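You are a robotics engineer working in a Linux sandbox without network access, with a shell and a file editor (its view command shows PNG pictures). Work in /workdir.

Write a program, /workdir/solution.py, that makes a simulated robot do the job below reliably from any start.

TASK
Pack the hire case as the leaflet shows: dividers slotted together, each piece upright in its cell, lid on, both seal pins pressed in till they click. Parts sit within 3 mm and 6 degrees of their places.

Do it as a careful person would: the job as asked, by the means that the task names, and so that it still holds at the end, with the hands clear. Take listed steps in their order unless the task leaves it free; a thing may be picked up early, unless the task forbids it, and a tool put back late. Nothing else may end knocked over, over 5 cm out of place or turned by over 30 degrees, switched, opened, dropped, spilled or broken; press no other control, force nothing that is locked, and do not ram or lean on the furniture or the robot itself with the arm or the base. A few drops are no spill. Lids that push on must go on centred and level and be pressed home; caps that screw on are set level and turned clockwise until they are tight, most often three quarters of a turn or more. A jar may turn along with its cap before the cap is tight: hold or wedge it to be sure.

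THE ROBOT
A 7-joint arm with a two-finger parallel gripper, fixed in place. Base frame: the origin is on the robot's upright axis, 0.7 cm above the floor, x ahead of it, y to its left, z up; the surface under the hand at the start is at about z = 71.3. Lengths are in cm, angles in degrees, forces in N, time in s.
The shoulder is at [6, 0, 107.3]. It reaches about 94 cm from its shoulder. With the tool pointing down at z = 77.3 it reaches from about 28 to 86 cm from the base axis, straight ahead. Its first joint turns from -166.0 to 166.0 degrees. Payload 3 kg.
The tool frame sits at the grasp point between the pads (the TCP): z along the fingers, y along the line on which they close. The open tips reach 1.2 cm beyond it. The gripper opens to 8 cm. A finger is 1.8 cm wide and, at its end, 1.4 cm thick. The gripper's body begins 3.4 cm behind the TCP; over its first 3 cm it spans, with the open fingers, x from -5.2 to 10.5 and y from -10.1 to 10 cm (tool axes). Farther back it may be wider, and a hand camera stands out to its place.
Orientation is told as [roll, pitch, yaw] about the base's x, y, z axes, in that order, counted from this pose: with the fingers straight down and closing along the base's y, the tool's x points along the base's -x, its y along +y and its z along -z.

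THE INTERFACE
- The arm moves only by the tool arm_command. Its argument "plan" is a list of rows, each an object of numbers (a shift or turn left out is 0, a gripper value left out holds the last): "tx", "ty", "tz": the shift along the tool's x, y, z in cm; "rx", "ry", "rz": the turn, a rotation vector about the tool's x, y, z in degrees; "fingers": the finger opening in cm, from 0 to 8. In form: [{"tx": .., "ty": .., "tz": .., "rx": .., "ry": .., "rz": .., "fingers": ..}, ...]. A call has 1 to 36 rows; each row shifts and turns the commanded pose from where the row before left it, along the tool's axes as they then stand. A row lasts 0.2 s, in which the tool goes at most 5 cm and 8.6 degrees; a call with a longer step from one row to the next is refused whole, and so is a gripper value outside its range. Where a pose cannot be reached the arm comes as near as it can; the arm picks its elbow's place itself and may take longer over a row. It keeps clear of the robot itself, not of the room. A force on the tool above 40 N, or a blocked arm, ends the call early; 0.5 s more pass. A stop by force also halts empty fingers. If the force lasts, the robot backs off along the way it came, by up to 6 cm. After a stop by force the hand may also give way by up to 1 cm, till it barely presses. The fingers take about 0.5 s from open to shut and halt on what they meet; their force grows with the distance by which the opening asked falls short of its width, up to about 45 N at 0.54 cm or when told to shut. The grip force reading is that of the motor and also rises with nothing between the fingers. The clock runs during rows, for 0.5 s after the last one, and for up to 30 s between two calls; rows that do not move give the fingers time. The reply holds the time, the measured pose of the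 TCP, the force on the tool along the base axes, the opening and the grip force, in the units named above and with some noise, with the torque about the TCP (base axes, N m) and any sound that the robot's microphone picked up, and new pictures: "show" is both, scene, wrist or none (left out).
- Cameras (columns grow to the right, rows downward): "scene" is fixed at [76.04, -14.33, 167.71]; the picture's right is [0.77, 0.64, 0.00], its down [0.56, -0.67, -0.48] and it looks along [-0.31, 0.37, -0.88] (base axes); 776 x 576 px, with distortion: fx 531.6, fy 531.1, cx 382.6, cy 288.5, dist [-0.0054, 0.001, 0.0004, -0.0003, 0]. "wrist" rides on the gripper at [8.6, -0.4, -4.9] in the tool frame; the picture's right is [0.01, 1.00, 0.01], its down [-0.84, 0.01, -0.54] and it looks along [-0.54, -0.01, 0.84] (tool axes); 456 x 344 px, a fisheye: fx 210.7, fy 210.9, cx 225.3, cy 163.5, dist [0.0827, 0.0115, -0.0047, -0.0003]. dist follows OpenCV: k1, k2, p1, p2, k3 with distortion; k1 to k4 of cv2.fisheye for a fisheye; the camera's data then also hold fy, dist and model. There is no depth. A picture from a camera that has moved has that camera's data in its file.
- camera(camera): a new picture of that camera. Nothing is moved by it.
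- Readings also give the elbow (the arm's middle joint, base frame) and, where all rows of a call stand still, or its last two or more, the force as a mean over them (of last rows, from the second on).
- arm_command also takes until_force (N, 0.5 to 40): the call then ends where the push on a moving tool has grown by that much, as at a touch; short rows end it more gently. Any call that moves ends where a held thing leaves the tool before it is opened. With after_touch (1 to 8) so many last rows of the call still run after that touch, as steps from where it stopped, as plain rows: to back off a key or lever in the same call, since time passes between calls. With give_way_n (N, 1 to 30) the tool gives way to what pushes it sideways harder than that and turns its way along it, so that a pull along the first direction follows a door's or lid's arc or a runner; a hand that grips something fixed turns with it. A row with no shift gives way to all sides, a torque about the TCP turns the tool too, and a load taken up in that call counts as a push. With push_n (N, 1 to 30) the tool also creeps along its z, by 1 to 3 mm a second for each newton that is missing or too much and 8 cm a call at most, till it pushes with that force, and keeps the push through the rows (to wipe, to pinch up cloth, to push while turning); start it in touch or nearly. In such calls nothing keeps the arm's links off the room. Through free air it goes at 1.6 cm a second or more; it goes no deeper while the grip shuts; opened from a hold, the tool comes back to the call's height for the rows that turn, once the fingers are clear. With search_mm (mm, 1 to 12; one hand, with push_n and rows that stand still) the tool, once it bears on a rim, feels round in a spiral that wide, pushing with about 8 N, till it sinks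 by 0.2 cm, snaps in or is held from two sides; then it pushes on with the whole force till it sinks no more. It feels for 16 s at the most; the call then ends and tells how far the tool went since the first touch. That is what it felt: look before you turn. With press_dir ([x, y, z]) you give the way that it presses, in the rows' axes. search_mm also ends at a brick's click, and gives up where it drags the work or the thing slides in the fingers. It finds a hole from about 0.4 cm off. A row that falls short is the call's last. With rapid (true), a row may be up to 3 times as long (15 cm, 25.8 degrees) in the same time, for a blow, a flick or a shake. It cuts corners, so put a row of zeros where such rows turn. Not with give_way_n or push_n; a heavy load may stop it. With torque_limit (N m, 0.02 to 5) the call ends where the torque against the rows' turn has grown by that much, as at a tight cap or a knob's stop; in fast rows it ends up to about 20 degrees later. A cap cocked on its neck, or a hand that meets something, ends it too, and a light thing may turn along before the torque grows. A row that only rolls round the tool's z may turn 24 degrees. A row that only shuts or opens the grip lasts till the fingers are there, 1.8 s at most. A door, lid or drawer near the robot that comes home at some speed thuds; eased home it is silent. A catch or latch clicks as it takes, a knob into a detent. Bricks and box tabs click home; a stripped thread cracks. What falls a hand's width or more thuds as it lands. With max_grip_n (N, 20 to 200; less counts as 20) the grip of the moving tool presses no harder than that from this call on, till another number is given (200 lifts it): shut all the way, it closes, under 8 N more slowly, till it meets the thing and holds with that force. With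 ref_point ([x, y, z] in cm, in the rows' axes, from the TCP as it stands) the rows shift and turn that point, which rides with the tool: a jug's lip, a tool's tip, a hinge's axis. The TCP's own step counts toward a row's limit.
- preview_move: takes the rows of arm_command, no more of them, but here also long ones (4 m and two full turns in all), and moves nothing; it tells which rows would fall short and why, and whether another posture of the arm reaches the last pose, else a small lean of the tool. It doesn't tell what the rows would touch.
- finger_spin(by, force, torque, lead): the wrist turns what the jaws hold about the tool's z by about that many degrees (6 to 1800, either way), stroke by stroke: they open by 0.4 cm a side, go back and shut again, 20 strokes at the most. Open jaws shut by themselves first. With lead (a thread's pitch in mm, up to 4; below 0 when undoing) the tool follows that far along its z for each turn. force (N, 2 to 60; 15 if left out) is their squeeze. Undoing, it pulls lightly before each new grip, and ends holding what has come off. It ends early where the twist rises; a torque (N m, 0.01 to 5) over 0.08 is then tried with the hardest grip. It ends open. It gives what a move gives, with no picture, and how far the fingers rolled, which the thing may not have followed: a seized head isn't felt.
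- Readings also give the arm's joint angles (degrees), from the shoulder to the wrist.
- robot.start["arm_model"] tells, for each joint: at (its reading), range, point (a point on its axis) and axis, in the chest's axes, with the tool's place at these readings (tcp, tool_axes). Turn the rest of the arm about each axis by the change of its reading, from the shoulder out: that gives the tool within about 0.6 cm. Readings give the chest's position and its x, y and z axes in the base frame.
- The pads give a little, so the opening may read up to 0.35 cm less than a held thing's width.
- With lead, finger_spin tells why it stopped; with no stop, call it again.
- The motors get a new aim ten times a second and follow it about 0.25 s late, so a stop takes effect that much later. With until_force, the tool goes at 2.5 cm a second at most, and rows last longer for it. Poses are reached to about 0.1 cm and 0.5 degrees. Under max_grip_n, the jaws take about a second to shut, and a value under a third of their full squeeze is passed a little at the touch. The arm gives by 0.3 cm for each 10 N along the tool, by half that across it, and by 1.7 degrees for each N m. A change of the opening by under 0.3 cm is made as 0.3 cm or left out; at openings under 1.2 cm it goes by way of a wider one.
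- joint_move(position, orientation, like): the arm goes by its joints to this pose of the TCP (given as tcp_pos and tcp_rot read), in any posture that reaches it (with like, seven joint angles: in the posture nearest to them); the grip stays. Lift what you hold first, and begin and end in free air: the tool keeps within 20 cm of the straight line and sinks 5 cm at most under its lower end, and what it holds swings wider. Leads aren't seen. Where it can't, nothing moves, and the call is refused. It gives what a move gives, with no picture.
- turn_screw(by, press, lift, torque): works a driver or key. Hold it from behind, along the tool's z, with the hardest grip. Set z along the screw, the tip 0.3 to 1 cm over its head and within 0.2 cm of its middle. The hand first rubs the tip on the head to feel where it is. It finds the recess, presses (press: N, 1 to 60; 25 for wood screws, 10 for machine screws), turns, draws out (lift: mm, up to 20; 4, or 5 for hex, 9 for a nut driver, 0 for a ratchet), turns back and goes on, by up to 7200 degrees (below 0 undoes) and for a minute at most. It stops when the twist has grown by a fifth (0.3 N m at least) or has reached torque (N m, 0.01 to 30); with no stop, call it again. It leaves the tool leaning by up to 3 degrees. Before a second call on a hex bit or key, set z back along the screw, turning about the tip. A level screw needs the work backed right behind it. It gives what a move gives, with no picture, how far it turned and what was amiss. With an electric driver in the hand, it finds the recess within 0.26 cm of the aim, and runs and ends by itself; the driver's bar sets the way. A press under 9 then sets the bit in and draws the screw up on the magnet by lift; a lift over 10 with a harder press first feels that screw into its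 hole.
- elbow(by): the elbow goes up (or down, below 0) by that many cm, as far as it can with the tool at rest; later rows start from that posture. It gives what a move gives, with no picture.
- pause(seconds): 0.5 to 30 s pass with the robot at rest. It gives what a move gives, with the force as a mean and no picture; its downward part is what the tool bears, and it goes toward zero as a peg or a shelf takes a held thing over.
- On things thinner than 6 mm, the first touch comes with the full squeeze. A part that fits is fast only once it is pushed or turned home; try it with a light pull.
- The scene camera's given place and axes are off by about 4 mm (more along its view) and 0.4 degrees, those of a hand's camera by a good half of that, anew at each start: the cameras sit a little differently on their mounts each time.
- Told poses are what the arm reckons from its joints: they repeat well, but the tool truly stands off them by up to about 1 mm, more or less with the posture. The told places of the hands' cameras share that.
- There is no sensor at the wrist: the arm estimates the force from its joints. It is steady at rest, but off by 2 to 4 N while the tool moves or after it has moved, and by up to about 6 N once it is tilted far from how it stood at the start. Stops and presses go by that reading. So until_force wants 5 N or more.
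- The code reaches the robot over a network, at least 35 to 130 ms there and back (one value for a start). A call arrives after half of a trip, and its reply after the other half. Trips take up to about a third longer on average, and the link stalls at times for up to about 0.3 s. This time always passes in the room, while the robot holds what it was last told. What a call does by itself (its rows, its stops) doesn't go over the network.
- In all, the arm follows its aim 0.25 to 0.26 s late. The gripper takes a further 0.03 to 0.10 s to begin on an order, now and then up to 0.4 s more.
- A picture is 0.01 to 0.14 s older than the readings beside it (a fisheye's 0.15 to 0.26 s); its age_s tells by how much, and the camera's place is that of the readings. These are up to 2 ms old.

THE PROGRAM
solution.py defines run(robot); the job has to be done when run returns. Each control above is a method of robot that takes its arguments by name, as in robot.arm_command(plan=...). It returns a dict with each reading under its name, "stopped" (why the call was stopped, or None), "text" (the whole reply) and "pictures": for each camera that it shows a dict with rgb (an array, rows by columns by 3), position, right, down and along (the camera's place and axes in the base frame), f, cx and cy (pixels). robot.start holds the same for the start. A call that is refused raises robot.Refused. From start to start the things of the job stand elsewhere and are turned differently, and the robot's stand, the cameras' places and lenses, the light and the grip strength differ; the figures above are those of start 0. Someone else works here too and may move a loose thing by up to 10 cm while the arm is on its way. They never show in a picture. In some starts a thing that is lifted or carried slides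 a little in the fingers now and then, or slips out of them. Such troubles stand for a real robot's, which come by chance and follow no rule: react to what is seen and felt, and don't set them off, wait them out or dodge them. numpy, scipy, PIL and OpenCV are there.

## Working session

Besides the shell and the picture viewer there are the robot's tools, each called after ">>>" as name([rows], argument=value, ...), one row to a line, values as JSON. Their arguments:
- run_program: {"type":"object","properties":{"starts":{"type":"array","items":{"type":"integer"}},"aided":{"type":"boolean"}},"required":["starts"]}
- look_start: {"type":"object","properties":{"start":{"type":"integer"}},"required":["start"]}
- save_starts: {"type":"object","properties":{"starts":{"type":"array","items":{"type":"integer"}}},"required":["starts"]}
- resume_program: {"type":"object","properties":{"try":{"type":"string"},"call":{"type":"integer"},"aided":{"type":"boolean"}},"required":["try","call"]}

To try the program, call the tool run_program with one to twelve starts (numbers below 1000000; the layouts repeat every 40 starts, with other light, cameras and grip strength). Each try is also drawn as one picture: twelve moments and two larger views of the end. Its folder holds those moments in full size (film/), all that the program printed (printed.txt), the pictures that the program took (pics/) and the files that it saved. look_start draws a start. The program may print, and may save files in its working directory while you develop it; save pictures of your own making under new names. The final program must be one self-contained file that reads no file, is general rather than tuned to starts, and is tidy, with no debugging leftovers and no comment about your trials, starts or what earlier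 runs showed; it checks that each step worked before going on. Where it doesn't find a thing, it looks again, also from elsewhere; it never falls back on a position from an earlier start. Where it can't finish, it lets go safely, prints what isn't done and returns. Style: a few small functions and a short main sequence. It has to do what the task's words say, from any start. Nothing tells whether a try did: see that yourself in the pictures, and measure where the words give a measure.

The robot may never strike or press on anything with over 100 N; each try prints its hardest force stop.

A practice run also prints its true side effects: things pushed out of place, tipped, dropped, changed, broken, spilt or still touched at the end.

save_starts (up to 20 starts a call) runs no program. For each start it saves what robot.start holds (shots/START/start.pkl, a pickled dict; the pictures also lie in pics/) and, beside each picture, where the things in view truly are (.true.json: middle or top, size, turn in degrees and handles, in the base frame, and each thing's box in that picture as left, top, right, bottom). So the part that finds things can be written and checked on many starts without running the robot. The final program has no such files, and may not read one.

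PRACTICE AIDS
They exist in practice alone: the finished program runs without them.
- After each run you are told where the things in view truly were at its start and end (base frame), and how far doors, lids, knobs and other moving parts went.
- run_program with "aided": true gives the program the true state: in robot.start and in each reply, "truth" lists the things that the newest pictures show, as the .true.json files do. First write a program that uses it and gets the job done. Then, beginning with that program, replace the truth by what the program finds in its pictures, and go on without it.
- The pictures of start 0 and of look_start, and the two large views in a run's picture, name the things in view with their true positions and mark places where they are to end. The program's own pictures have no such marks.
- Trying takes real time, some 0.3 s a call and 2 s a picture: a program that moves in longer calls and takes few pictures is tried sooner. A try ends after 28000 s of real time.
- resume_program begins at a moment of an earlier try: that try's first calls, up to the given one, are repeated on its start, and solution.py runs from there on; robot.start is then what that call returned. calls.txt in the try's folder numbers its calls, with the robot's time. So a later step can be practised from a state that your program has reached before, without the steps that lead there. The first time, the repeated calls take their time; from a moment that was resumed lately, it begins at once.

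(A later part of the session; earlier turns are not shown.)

View /workdir/runs/052_start142/film.png

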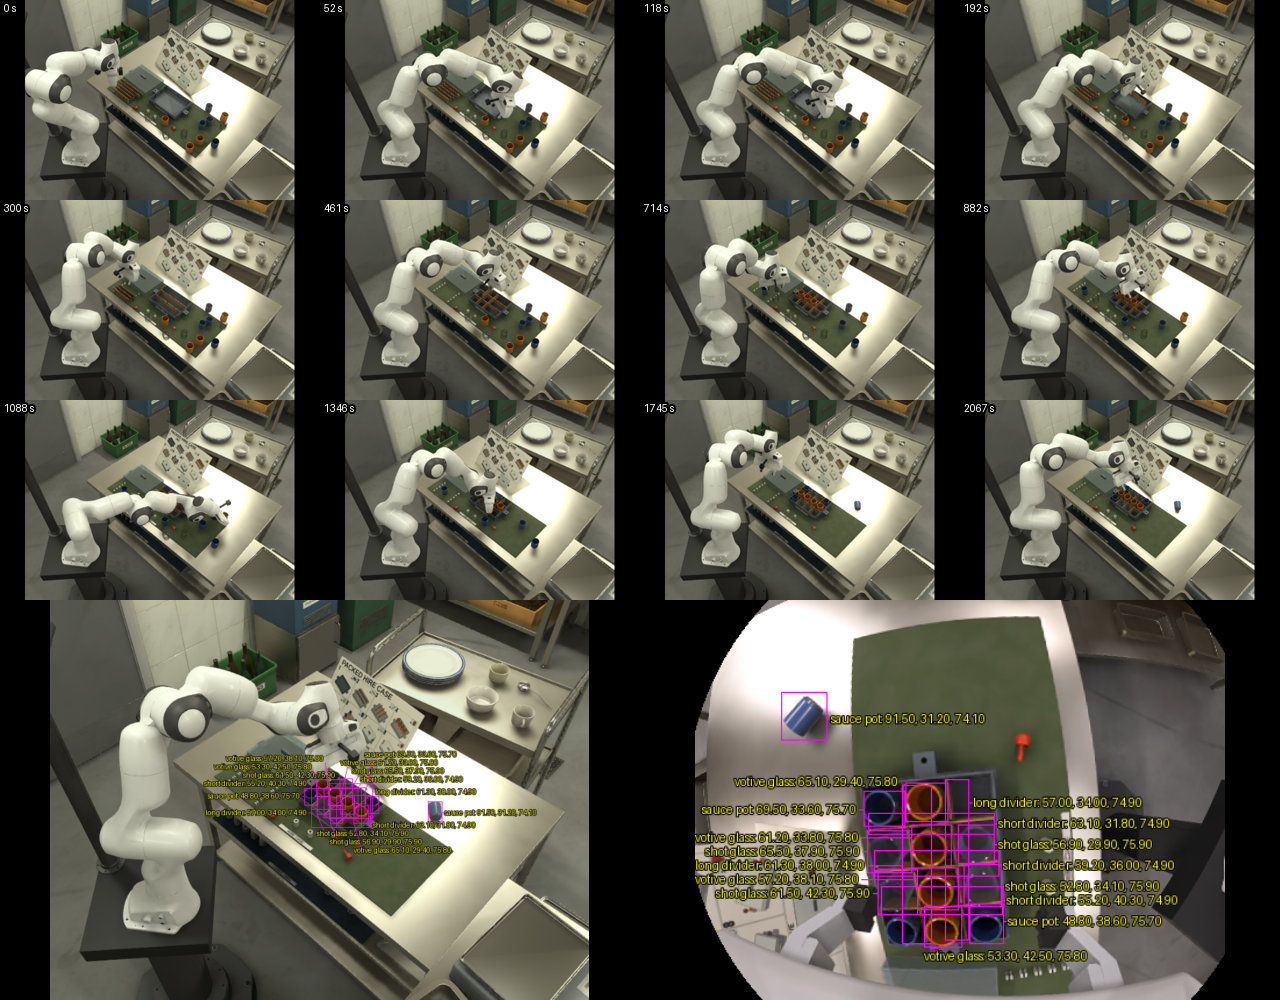

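View /workdir/runs/052_start145/film.png

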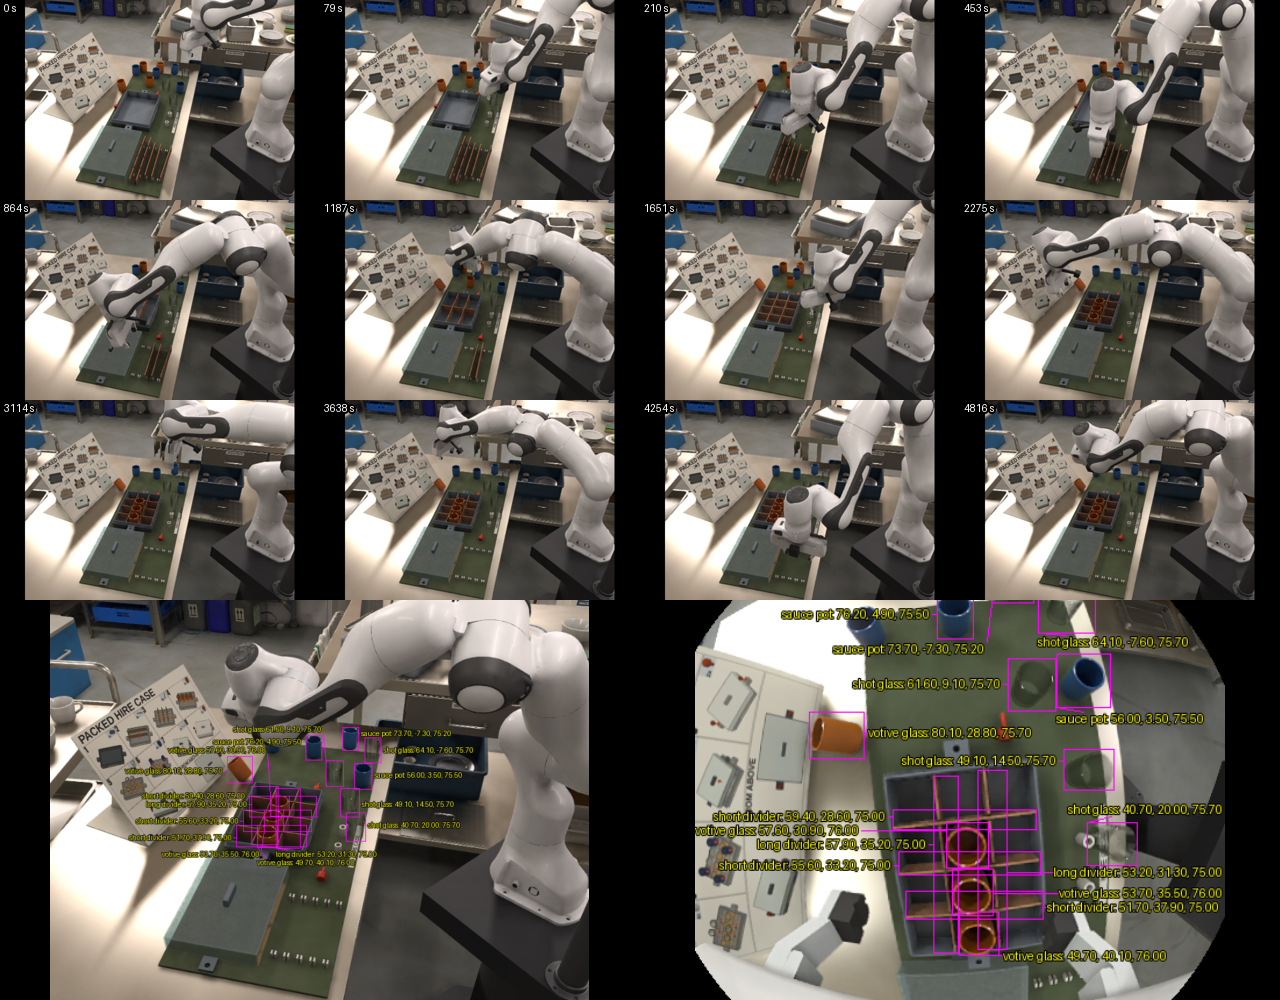

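```bash
cd /workdir && cat src/c_cups.py src/e_bench.py
```

```text
# ---------------------------------------------------------------- finding the pieces

@dataclass(frozen=True, eq=False)
class Kind:
    name: str
    height: float
    base: float         # radius at the foot
    belly: float        # radius over the foot's chamfer
    colour: np.ndarray
    contrast: float     # the step in that colour at its outline
    least: float        # the score at which it is worth fitting


VOTIVE = Kind("votive glass", 5.8, 2.1, 2.28, ORANGE, 0.3, 0.3)
SHOT = Kind("shot glass", 6.0, 2.0, 2.03, -LIGHT, 0.08, 0.14)
POT = Kind("sauce pot", 5.6, 1.95, 2.13, BLUE, 0.2, 0.3)
KINDS = (VOTIVE, POT, SHOT)
CUP_RADIUS = 2.32


@dataclass(eq=False)
class Cup:
    kind: Kind
    pose: Pose          # at the middle of its foot, with z towards its mouth
    support: float = 1.0


def cup_solid(kind, scale):
    return scale * np.vstack([ring(kind.base, 0.15), ring(CUP_RADIUS - 0.05, kind.height - 0.1)])


def wall_edges(eye, kind, scale, count):
    """The bounds of a cup's wall as seen from eyes in its frame, and which are on its outline."""
    low, high = cup_solid(kind, scale)[[0, -1]]
    slope = (high - low)[0] / (high - low)[2]
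    facing = np.arctan2(eye[..., 1:2], eye[..., :1])
    grazing = np.arccos(np.clip((low[0] + slope * eye[..., 2:]) / (norm(eye[..., :2])[..., None] + 1e-6), 0, 1))
    around = np.linspace(-np.pi, np.pi, count, endpoint=False) + 0 * facing
    near = np.where(np.abs(around) < grazing, 1.0, -1.0)
    up = np.linspace(0.1, 0.9, count // 3) + 0 * facing
    one = np.ones_like(up)
    angle = facing + np.concatenate([around, around, grazing * one, -grazing * one], -1)
    share = np.concatenate([0 * near, 1 + 0 * near, up, up], -1)
    by_angle = np.concatenate([near, -near, 0 * one, 0 * one], -1)
    by_share = np.concatenate([0 * near, 0 * near, one, -one], -1)
    angle, share = (np.stack([a, a + 0.01 * b], -1) for a, b in ((angle, by_angle), (share, by_share)))
    radius, _, z = np.moveaxis(low + share[..., None] * (high - low), -1, 0)
    over_foot, under_mouth = (eye - low)[..., 2:], (high - eye)[..., 2:]
    outline = np.concatenate([near * over_foot, near * under_mouth, grazing * one, grazing * one], -1) > 0
    return np.stack([radius * np.cos(angle), radius * np.sin(angle), z], -1), outline, by_share == 0


def cup_model(kind, scale):
    """A cup shows its outline and, unless it is clear, a dark mouth."""
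    solid = scale * np.vstack([ring(kind.base - 0.1), ring(kind.belly, 0.55), ring(CUP_RADIUS - 0.03, kind.height)])
    mouth = scale * edges_along(ring(2.0, kind.height), 0.25)

    def model(view, pose):
        looks_in = kind is not SHOT and pose.local(view.camera.p)[2] > kind.height + 6
        return [(silhouette(view, pose, [solid], 0.4), more(kind.colour))] + [(mouth, more(-LIGHT))] * int(looks_in)
    return model


def mouth_model(kind, scale):
    """A packed cup as seen from straight above."""
    rings = [(2.32, LIGHT + BLUE)] if kind is SHOT else [(2.4, kind.colour + LIGHT / 2), (2.0, -LIGHT)]
    parts = [(scale * edges_along(ring(radius, kind.height - 0.06), 0.3), more(colour)) for radius, colour in rings]
    return lambda view, pose: parts


def lying(point, yaw):
    """The pose of a round thing on its side: z towards the yaw, x up."""
    return Pose(point, turn(yaw * Z) @ np.array([Z, -Y, X]).T)


LYING = [lying(2.2 * Z - 2.9 * towards(yaw), yaw) for yaw in range(0, 180, 15)]
PERCHED = [lying(z * Z, yaw).nudged([0, 0, 0, 0, 40, 0]) @ Pose(-2.9 * Z)
           for z, yaw in product((4.9, 7.3), range(0, 360, 15))] + [Pose(4.2 * Z), Pose(6.2 * Z)]


def cup_scores(views, kind, poses, scale, count=12):
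    """How well the pictures fit such a cup in each of an array of poses.

    Standing glass shows as faint edges of any contrast, lying glass as two dark lines.
    """
    places, axes = poses.p, np.broadcast_to(poses.R, poses.p.shape + (3,))
    total, weight = np.zeros(places.shape[:-1]), np.full(places.shape[:-1], 0.3)
    for view in views:
        eye = view.camera.p - places
        near = norm(flat(eye)) < np.minimum(1.1 * eye[..., 2], 27)
        near &= view.shows(view.project(places + 3 * axes[..., 2]))
        if not near.any():
            continue
        edges, outline, level = wall_edges(np.einsum("ni,nij->nj", eye[near], axes[near]), kind, scale, count)
        pixels, normals = edge_pixels(view, edges @ axes[near][:, None].swapaxes(2, 3) + places[near][:, None, None])
        trust = 25 / norm(eye[near])[:, None]
        across, shown = 2.2 * trust[..., None] * normals, view.shows(pixels) * trust ** 2
        image = cv2.GaussianBlur(view.colour @ kind.colour, (0, 0), 0.9) / kind.contrast
        if kind is SHOT and axes[..., 2, 2].max() < 0.5:
            lines = cv2.dilate(np.tanh(thin_lines(image) / 1.5), np.ones((3, 3)))
            steps = sample(lines, pixels + across / 2) - sample(lines, pixels - 2.5 * across)
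            total[near] += (steps * shown)[~level].reshape(-1, 2, count // 3).mean(2).min(1)
        else:
            steps = np.tanh(sample(image, pixels + across) - sample(image, pixels - across))
            if kind is SHOT:
                steps = 0.3 * steps + alignment(view, pixels, normals)
            total[near] += np.average(steps * shown, 1, outline | level & (kind is SHOT))
        weight[near] += shown.mean(1)
    return total / weight


def lean(pose):
    return np.degrees(np.arccos(np.clip(pose.R[2, 2], -1, 1)))


def is_upright(pose):
    return lean(pose) < 30


def on_its_side(pose):
    return 30 <= lean(pose) < 150


def past_mat(point, mat, scale):
    return outside(*np.moveaxis(mat.local(point), -1, 0)[:2], scale * MAT_SIZE / 2)


def on_ground(point, mat, scale, margin=0.0):
    """The point below this one on the mat, widened by the margin, or on the table."""
    return flat(point) + (mat.p[2] - MAT_THICKNESS * (past_mat(point, mat, scale) > margin)) * Z


def standing(spots, mat, scale, margin=0.0):
    """The poses of cups on the spots: on the mat, widened by the margin, leaning on its edge or on the table."""
    past, foot = past_mat(spots, mat, scale), 1.9 * scale
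    out = unit(np.stack([past_mat(spots + 0.01 * axis, mat, scale) - past for axis in (X, Y, Z)], -1))
    past = (past - margin)[..., None]
    sine = MAT_THICKNESS / (np.abs(past) + foot) * (past > 0) * (past < foot)
    tilts = Rotation.from_rotvec((np.cross(Z, out) * np.arcsin(sine)).reshape(-1, 3)).as_matrix()
    heights = mat.p[2] - MAT_THICKNESS * (past > 0) + foot * sine
    return Pose(flat(spots) + heights * Z, tilts.reshape(spots.shape + (3,)))


def nearest_views(views, point, count):
    showing = [view for view in views if view.shows(view.project(point))] or views
    return sorted(showing, key=lambda view: norm(view.camera.p - point))[:count]


def reverse(pose, kind, scale):
    """The pose of a cup that takes up the same room the other way round."""
    return pose.nudged([0, 0, scale * kind.height, 180, 0, 0])


def looks_closed(views, kind, pose, scale):
    """Whether most views show an even disc where the cup's mouth should be."""
    disc = pose(scale * np.vstack([ring(radius, kind.height, int(12 * radius)) for radius in (0.5, 1.1, 1.7)]))
    shades = [np.percentile(sample(view.colour, view.project(disc)) @ LIGHT, [10, 90]) for view in views]
    return kind is not SHOT and np.median(np.ptp(shades, axis=1)) < 0.18


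def fit_glass(views, poses, scale):
    """The best fit of a standing clear glass among poses(steps), for small steps in three measures."""
    score, step = maximise(lambda steps: cup_scores(views, SHOT, poses(steps), scale, 30), (0.3, 0.3, 0.3), 80, 4)
    return Cup(SHOT, poses(step), score)


def fit_standing(views, kind, pose, mat, scale):
    """The best fit of a cup that stands near the pose, maybe leaning on the mat's edge or upside down."""
    def nearby(steps):
        return standing(pose.p + steps, mat, scale, steps[..., 2].clip(-0.5, 0.5))

    views, model = nearest_views(views, pose([0, 0, 3]), 4), cup_model(kind, scale)
    if kind is SHOT:
        return fit_glass(views, nearby, scale)
    fit = refine(views, pose, model, (0.6, 0.6, 0.3, 7, 7), (6, 4, 3, 2))
    if not 5 < lean(fit.pose) < 25 or not -0.8 < past_mat(fit.pose.p, mat, scale) < 2.6:
        fit = refine(views, Pose(on_ground(fit.pose([0, 0, 4]), mat, scale)), model, (0.3, 0.3), (3, 2))
    upside_down = looks_closed(views[:3], kind, fit.pose, scale)
    return Cup(kind, reverse(fit.pose, kind, scale) if upside_down else fit.pose, fit.support)


def fit_lying(views, kind, pose, scale):
    """The better fit of a lying cup, facing either way."""
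    guesses = [way @ Pose(z * Z) for way in (pose, reverse(pose, kind, scale)) for z in (0, 1, -1)]
    fit = best_fit(views, guesses, cup_model(kind, scale), (0.2, 0.6, 0.6, 7, 2), (6, 4, 3, 2))
    return Cup(kind, fit.pose, fit.support)


def apart(pose, other):
    """The distance between the middles of two cups."""
    return norm(flat(pose([0, 0, 3]) - other([0, 0, 3])))


def kind_by_colour(view, pose):
    wall = pose(np.vstack([ring(1.8, z, 8) for z in (2.5, 3.7, 4.9)]))
    tint = np.median(sample(view.colour, view.project(wall)), 0) - view.usual
    return VOTIVE if tint @ ORANGE > 0.22 else POT if tint @ BLUE > 0.23 else SHOT


def cup_hints(views, kind, layers, scale):
    """The cups of a kind that the pictures may show in any of some grids of poses, the plainest first."""
    scores = np.array([cup_scores(views, kind, poses, scale) for poses in layers])
    score, best = scores.max(0), scores.argmax(0)
    peaks = np.argwhere((score == ndimage.maximum_filter(score, 7)) & (score > kind.least))
    for peak in sorted(map(tuple, peaks), key=lambda peak: -score[peak])[:100]:
        poses = layers[best[peak]]
        pose = Pose(poses.p[peak], np.broadcast_to(poses.R, score.shape + (3, 3))[peak])
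        if any(kind_by_colour(view, pose) is kind for view in nearest_views(views, pose.p, 2)):
            yield Cup(kind, pose, score[peak])


def lying_hints(views, kind, spots, scale):
    yield from cup_hints(views, kind, [attitude.shifted(spots) for attitude in LYING], scale)


def find_cups(views, spots, mat, scale):
    """The standing cups on a grid of spots, the plainest first."""
    found, cups = [], []
    for kind in KINDS:
        for hint in cup_hints(views, kind, [standing(spots, mat, scale)], scale):
            if all(apart(cup.pose, hint.pose) > 3.6 for cup in found if cup.support > 0.45):
                cup = fit_standing(views, kind, hint.pose, mat, scale)
                found.append(cup if kind is SHOT else replace(cup, support=0.6 * cup.support + 0.4 * hint.support))
    for cup in sorted(found, key=lambda cup: -cup.support):
        if cup.support > 0.25 and all(apart(other.pose, cup.pose) > 3.8 for other in cups):
            cups.append(cup)
    return cups


# ---------------------------------------------------------------- keeping clear of things

TRAVEL_HEIGHT = 15.0
DETOUR = 20.0       # the cost of a grasp that only serves to move a thing to where it can be taken

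# In the mat's frame: the middle of its clips for the dividers, its two tubes, and a fence past the table's ends.
STORE = np.array([-27.6, -9.9, 0.0])
TUBES = np.vstack([ring(0.8, z, 12) + [x, -12.1, 0] for x in (-3.38, 3.38) for z in (0.6, 1.2, 1.8, 2.45)])
FENCE = np.array([(side * x, y, z) for side, x, y, z in
                  product((1, -1), range(57, 79, 3), range(-36, 45, 3), range(1, 20, 3)) if x == 57 or z == 19])


@dataclass
class Grasp:
    frame: Pose         # the thing's pose
    grip: Pose          # the tool's pose in that frame
    width: float
    slack: float        # by how much the fingers open wider
    cost: float = 0.0
    thing: object = None

    @property
    def pose(self):
        return self.frame @ self.grip

    @property
    def opening(self):
        return self.width + self.slack


def hand_boxes(opening):
    """The hand as boxes in the tool's frame, by their ranges in x, y and z; the fingers' come first."""
    inner = opening / 2
    finger = [(0.9, FINGER_THICKNESS, (-0.5, TIP)), (1.0, 1.8, (-1.2, -0.5)),
              (1.1, 2.3, (-2, -1.2)), (1.1, 2.7, (-3.7, -2))]
    boxes = [[(-half, half), sorted([side * inner, side * (inner + thick)]), zs]
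             for half, thick, zs in finger for side in (-1, 1)]
    return np.array(boxes + [[(-2.2, 2.2), (-10.1, 10.1), (-5, -3.6)], [(-3.2, 3.2), (-10.1, 10.1), (-11, -5)],
                             [(-5.3, 11.4), (-2.5, 2.5), (-11, -5.1)], [(-5.5, 5.5), (-5.5, 5.5), (-28, -11)]])


def wrist_gap(pose, cloud, ground):
    """How far the wrist and the forearm's end beside it stay off the points and the ground, wherever the elbow is."""
    along, centres = pose.R[:, 2], []
    for aside in (-18, 18):
        axle = unit(np.cross(forearm(pose, aside)[:, 0], along))
        wrist = pose.p - WRIST_BEHIND * along - WRIST_ASIDE * np.cross(along, axle)
        centres += [wrist, wrist + 11.5 * axle]
    return min(norm(cloud - centre).min(initial=centre[2] - ground) - 5.5 for centre in centres)


def gaps(pose, opening, cloud, ground):
    """How far each finger and the hand's body, which is given extra room, stay off the points and the ground."""
    boxes = hand_boxes(opening)
    points = pose.local(cloud[norm(cloud - pose([0, 0, -8])) < 23])
    out = np.abs(points[:, None] - boxes.mean(2)) - np.ptp(boxes, axis=2) / 2
    lowest = pose.p[2] + np.sum(np.min(boxes * pose.R[2, :, None], 2), 1)
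    free = np.minimum(np.min(norm(out.clip(0)) + out.max(2).clip(None, 0), 0, initial=9.0), 4 * (lowest - ground))
    return np.array([free[:8:2].min(), free[1:8:2].min(), min(free[8:].min() - 0.3, wrist_gap(pose, cloud, ground))])


def block_cloud(x, y, z, rows=1.25):
    """Points on the sides and the top of a block that stands round the origin."""
    xs, ys = (np.linspace(-half, half, int(half / 0.3) + 2) for half in (x, y))
    top = grid(xs, ys, z)
    border = np.vstack([top[0], top[-1], top[:, 0], top[:, -1]])
    return np.vstack([top[::2, ::2].reshape(-1, 3)] + [border - drop * Z for drop in np.arange(0, z, rows)])


def cup_cloud(cup, scale):
    height = cup.kind.height
    rings = [ring(CUP_RADIUS, z, 24) for z in np.linspace(0.5, height, 5)] + [ring(1.0, height, 6)]
    return cup.pose(scale * np.vstack(rings))


class Bench:
    """What is known of the things on the table, and the moves that keep clear of them."""

    def __init__(self, robot):
        self.arm = Arm(robot)
        self.scale = 1.0
        self.mat = self.case = self.leaflet = self.lid = None
        self.dividers, self.cups, self.pins = [], [], []        # the loose ones
        self.packed = set()                     # the kinds and cells of the cups in the case
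        self.held = None                        # the grasp of what is in the hand
        self.tried = []                         # the places and tool poses chosen since the last part was packed
        self.last_trouble = "a part isn't seen in its place"

    @property
    def store(self):
        return self.mat @ Pose(self.scale * STORE)

    def obstacles(self, but=None):
        scale = self.scale
        parts = [self.store(scale * (block_cloud(0.5, 5.8, CLIP_HEIGHT) + x * X)) for x in (CLIP_X, -CLIP_X)]
        parts += [self.mat(FENCE), self.mat(scale * TUBES)]
        parts += [pin(solid) for pin in self.pins for solid in pin_solids(scale)]
        if self.case:
            parts += [self.case(scale * block_cloud(*size)) for size in (RIM, LEDGE, LUG)]
        if self.lid:
            parts += [self.lid(scale * block_cloud(*size)) for size in (LID, HANDLE, (*LUG[:2], TAB_THICKNESS))]
        if self.leaflet:
            width, height = LEAFLET_SIZE
            parts += [self.leaflet(grid(np.arange(-1.5, width + 2) - width / 2, np.arange(height), 0.3).reshape(-1, 3))]
        parts += [d.pose(scale * block_cloud(d.length / 2, WALL / 2, DIVIDER_HEIGHT, 0.32 if d.fallen else 1.25))
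                  for d in self.dividers if d is not but]
        cups = self.cups + [Cup(kind, self.at(x, y, FLOOR)) for kind, x, y in self.packed]
        return np.vstack(parts + [cup_cloud(cup, scale) for cup in cups if cup is not but])

    def ground(self, point, margin=0.0):
        """The point below this one on the lid or the mat, both widened by the margin, or on the table."""
        if self.lid:
            (x, y, z), size = self.lid.local(point), self.scale * LID
            if outside(x, y, size) < margin and z > size[2] - 0.5:
                return self.lid([x, y, size[2]])
        return on_ground(point, self.mat, self.scale, margin)

    def at(self, x, y, z=0.0, yaw=0.0):
        """A pose that is given in the case's frame and in nominal lengths."""
        return self.case.nudged([*self.scale * np.array([x, y, z]), 0, 0, yaw])

    def route(self, pose, lowest=TRAVEL_HEIGHT):
        """The lowest way to the pose on which the hand stays clear."""
        cloud = self.obstacles()
        cloud = cloud[cloud[:, 2] > self.mat.p[2] + lowest - 7]
        for height in self.mat.p[2] + lowest + np.array([0, 5, 10, 16]):
            poses = self.arm.route(pose, height)
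            if all(gaps(step, 8, cloud, 0).min() > 1 for step in poses if step.p[2] > height - 0.1):
                break
        return poses

    def unwind(self):
        """Takes the hand up into the open, as far as the joints allow, and gives the arm its usual posture there."""
        in_the_open = from_polar([outward(self.mat.p), 42, self.mat.p[2] + 35, 0, 0, 0])
        for _ in range(6):
            with suppress(OutOfReach):
                self.arm.follow(self.arm.route(in_the_open, self.mat.p[2] + 26))
                break
        self.arm.unwind(in_the_open)
        print("  unwound", self.arm.reply["joint angles"])  #D

    def go(self, pose, fingers=None, lowest=TRAVEL_HEIGHT, show="none"):
        rest = [pose] * 2 * (show != "none")
        try:
            self.arm.follow(self.route(pose, lowest) + rest, fingers, show)
        except OutOfReach:
            self.unwind()
            self.arm.follow(self.route(pose, lowest) + rest, fingers, show)

    def look_from(self, pose, fingers=None):
        if self.arm.is_wound_up(pose) and not self.held:
            self.unwind()
        self.go(pose, fingers, show="wrist")
        self.arm.trim()
        return self.arm.view()

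    def look_at(self, target, distance, yaw=0, slant=4):
        """A view of the target, with the fingers out of the way; the yaw counts from the arm's heading."""
        cloud, fingers = self.obstacles(), None if self.held else 8
        for pose in self.arm.vantages(target, distance, yaw, slant):
            if strain(pose) < 1.2 and gaps(pose, 8, cloud, self.mat.p[2] + 7).min() > 2:
                return self.look_from(pose, fingers)
        return self.look_from(within_reach(Pose(target + 28 * Z, hand(outward(target)))), fingers)

    def look_along(self, frame, distance, slant=4, period=360):
        """A view of a frame's origin with the camera facing along its x or, with a period of 180, against it."""
        middle = np.mean(YAW_RANGE)
        return self.look_at(frame.p, distance, wrap(frame.yaw - outward(frame.p) - middle, period) + middle, slant)

    def free_spots(self, cloud):
        """Level frames on the mat with room round them, turned every way, and how unhandy each is."""
        for spot in self.mat(self.scale * grid(np.arange(-28, 37, 4), np.arange(-11, 12, 3.6))).reshape(-1, 3):
            room = norm(flat(cloud - spot)).min()
            for yaw in range(0, 360 * (room > 4), 30):
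                yield Pose(spot, turn(yaw * Z) @ self.mat.R), 10 / room + abs(norm(flat(spot - SHOULDER)) - 48) / 15

    def choose(self, grasps, room, least=0.05, but=None):
        """The cheapest grasp in reach with the least gap round the hand; less than room counts against it."""
        def effort(grasp):
            pose = grasp.pose
            earlier = [old for place, old in self.tried if norm(place - grasp.frame.p) < 1]
            repeats = sum(norm(pose.p - old.p) + 3 * np.abs(pose.R - old.R).max() < 1 for old in earlier)
            return grasp.cost + strain(pose) + 6 * len(earlier) + 4 * repeats ** 2

        cloud, rated = self.obstacles(but), []
        for cost, grasp in sorted(((effort(grasp), grasp) for grasp in grasps), key=lambda pair: pair[0]):
            if cost == np.inf or len(rated) >= 12 and cost > rated[11][0]:
                break
            tips = grasp.pose([[0, side * (grasp.opening + FINGER_THICKNESS) / 2, TIP] for side in (1, -1)])
            free = gaps(grasp.pose, grasp.opening, cloud, max(self.ground(tip, 1.3)[2] for tip in tips))
            if free[:2].min() > least and free[2] > 0.05:
                cost += 3 * np.sum(np.maximum(1 - free / room, 0) ** 2)
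                rated = sorted(rated + [(cost, grasp)], key=lambda pair: pair[0])
        for _, grasp in rated[:12]:
            if self.arm.can_follow(self.route(grasp.pose)):
                self.tried.append((grasp.frame.p, grasp.pose))
                return grasp
        raise NoRoom("the hand has no room")

    def above(self, pose, height=TRAVEL_HEIGHT):
        return within_reach(pose.shifted((self.mat.p[2] + height - pose.p[2]) * Z))

    def lower(self, pose):
        """Feels its way down to the pose, making up for the arm's lag on the last stretch."""
        arm = self.arm
        if not arm.feel(pose.shifted(2 * Z)):
            return False
        return arm.feel(pose.shifted(0.7 * flat(arm.aim.p - arm.pose.p)), step=0.3)

    def reach(self, pose):
        if not self.lower(pose) and self.arm.pose.p[2] > pose.p[2] + 0.35:
            raise Trouble("something is in the hand's way")

    def skim(self, depth):
        """Goes deeper, but stays just clear of what the fingertips meet."""
        if depth > 0 and self.arm.sink(depth):
            self.arm.shift(0.17 * Z)

    def take(self, grasp):
        """Goes down on a thing from above and closes on it."""
        self.reach(grasp.pose)
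        self.close(grasp)

    def close(self, grasp):
        arm, self.held = self.arm, grasp
        arm.close_on(grasp.width)
        if not self.holding() or arm.opening > 1.1 * grasp.width + 0.15:
            raise Trouble("the fingers missed")
        error = grasp.pose.inverse() @ arm.pose
        kept = Pose(error.p * [1, 0, 1], turn(turn_vector(error.R) * Y))    # the pads square up the rest
        self.held = replace(grasp, grip=grasp.grip @ kept)

    def draw_in(self, size):
        """Brings a thing that was taken at the mat's edge in over the mat, as far as there is room, and rights it."""
        frame, cloud = self.held.frame, self.obstacles()
        if not -1.8 < past_mat(frame.p, self.mat, self.scale) < 4.5:
            return
        axes = turn(swing(frame.R[:, 2], Z) * is_upright(frame)) @ frame.R
        steps = [step for step in grid(*[np.arange(-6, 7)] * 2, MAT_THICKNESS).reshape(-1, 3)
                 if all(norm(flat(cloud - frame.p - share * step)).min() > size + 0.4 for share in (0.4, 0.7, 1))]
        costs = [max(past_mat(frame.p + step, self.mat, self.scale) + 2.2, 0) + norm(step) / 5 for step in steps]
        with suppress(NoRoom):
            self.held = self.choose([replace(self.held, frame=Pose(frame.p + step, axes), cost=cost)
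                                     for step, cost in zip(steps, costs)], 1.0)
            print("  drawn in", self.case.R.T @ (self.held.frame.p - frame.p))  #D
            self.arm.feel(self.arm.aim.shifted(1.4 * Z))
            self.arm.feel(self.held.pose.shifted(0.8 * Z))

    def lift(self):
        """Raises what was taken, but lets go of it where it is caught on something."""
        if not self.arm.feel(within_reach(self.arm.aim.shifted(3 * Z)), 8):
            self.release(self.held.slack)
            raise Trouble("a part is caught")

    def holding(self):
        return self.arm.opening > squeeze(self.held.width) + 0.1 and "left the tool" not in self.arm.reply["text"]

    def load(self):
        """The pose of the thing in the hand."""
        return self.arm.pose @ self.held.grip.inverse()

    def set_down(self, place, gap=0.4, force=6, beyond=0.8):
        """Lowers the thing in the hand until it rests. Returns how far over its place that is."""
        if self.lower((place @ self.held.grip).shifted(gap * Z)):
            self.arm.sink(gap + beyond, force, 0.15)
        print("  down", place.local(self.load().p), turn_vector(place.R.T @ self.load().R), self.arm.opening)  #D
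        return self.load().p[2] - place.p[2]

    def seat(self, place, tolerance):
        """Lowers the thing in the hand into a close fit, trying a little to each side. Returns whether it went in."""
        for aside in (0 * X, 0.2 * X, -0.2 * X, 0.2 * Y, -0.2 * Y):
            if self.set_down(place @ Pose(aside), gap=1.6, force=12, beyond=0.2) < tolerance:
                return True
            self.arm.shift(1.5 * Z)
        return False

    def release(self, slack=1.2):
        width, self.held = max(self.held.width, self.arm.opening), None
        self.arm.grip(width + min(slack, 0.4), width + slack)
        self.arm.shift(3 * Z)

    def put_back(self):
        """Rests the thing in the hand at its grasp's frame."""
        self.go(self.above(self.held.pose, 12))
        self.set_down(self.held.frame, 1.2)

    def regrip(self):
        """Takes the thing in the hand afresh, in case it has slid or turned in the fingers."""
        self.put_back()
        self.arm.grip(self.held.width + 0.5)
        self.arm.feel(self.held.pose, step=0.3)
        self.close(self.held)
        self.lift()

    def let_go(self):
        """Puts down what is still in the hand, and raises the hand."""
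        if self.held and self.holding() and norm(self.arm.pose.p - self.held.pose.p) > 0.5:
            self.put_back()
        if self.held:
            self.release(self.held.slack)
        self.go(self.above(self.arm.aim, max(TRAVEL_HEIGHT, self.arm.aim.p[2] - self.mat.p[2])))

    def put_aside(self, then):
        """Sets the thing in the hand down where there is room for one of the next grasps, in their frame's attitude."""
        def hindrance(pose):
            return min(strain(pose), 10) + 10 * (gaps(pose, held.opening, cloud, self.mat.p[2])[2] < 0.1)

        held, cloud = replace(self.held, slack=1.6), self.obstacles()
        places = [(spot @ then[0].frame, cost) for spot, cost in self.free_spots(cloud)]
        places = [(at, cost + hindrance(at @ held.grip)) for at, cost in places]
        grasps = [replace(grasp, frame=at, cost=grasp.cost + cost) for at, cost in places for grasp in then]
        place = self.choose(grasps, 2).frame
        self.tried.pop()
        turns = {by: Pose(place.p, turn(by * Z) @ place.R) for by in range(-180, 180, 15)}
        self.held = self.choose([replace(held, frame=at, cost=abs(by) / 15) for by, at in turns.items()], 0.1, -1)
        print("  aside", self.case.local(self.held.frame.p), polar(self.held.pose).round())  #D
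        place = self.held.frame
        self.lift()
        self.let_go()
        return place

    def press(self, spot, proud, force):
        """Presses a thing that stands proud down to the spot with shut fingers. Returns what is left, and any sound."""
        arm = self.arm
        home = min((spot @ Pose(TIP * Z, hand(yaw)) for yaw in (0, 180)), key=strain)
        self.go(home.shifted((proud + 4) * Z), fingers=0)
        self.lower(home.shifted((proud + 0.6) * Z))
        arm.sink(proud + 2, force, 0.15)
        left, sound = arm.pose.p[2] - home.p[2], str(arm.reply.get("heard"))
        print("  pressed", home.local(arm.pose.p), sound)  #D
        arm.shift(4 * Z)
        return left, sound

    def track_case(self, views):
        """Updates the case's pose; where the views don't show it at its place, looks for it from higher up."""
        model = case_model(self.scale)
        fit = refine(views, self.case, model, (0.3, 0.3, 0, 0, 0, 1), (5, 3, 2))
        if norm(fit.pose.p - self.case.p) > 0.12 or fit.support < 0.6: print("  track", self.case.local(fit.pose.p), round(fit.pose.yaw - self.case.yaw, 2), round(fit.support, 2))  #D
        if fit.support < 0.55:
            views = [self.look_at(self.case.p, 36), self.look_at(self.case.p, 28, 90)]
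            fit = best_fit(views, [self.case, spot_case(views, self.case)], model, (1, 1, 0, 0, 0, 3), (8, 5, 3, 2))
            print("  track again", self.case.local(fit.pose.p), round(fit.pose.yaw - self.case.yaw, 2), round(fit.support, 2))  #D
        if fit.support < 0.4:
            raise Trouble("the case isn't to be seen")
        self.case = fit.pose
```

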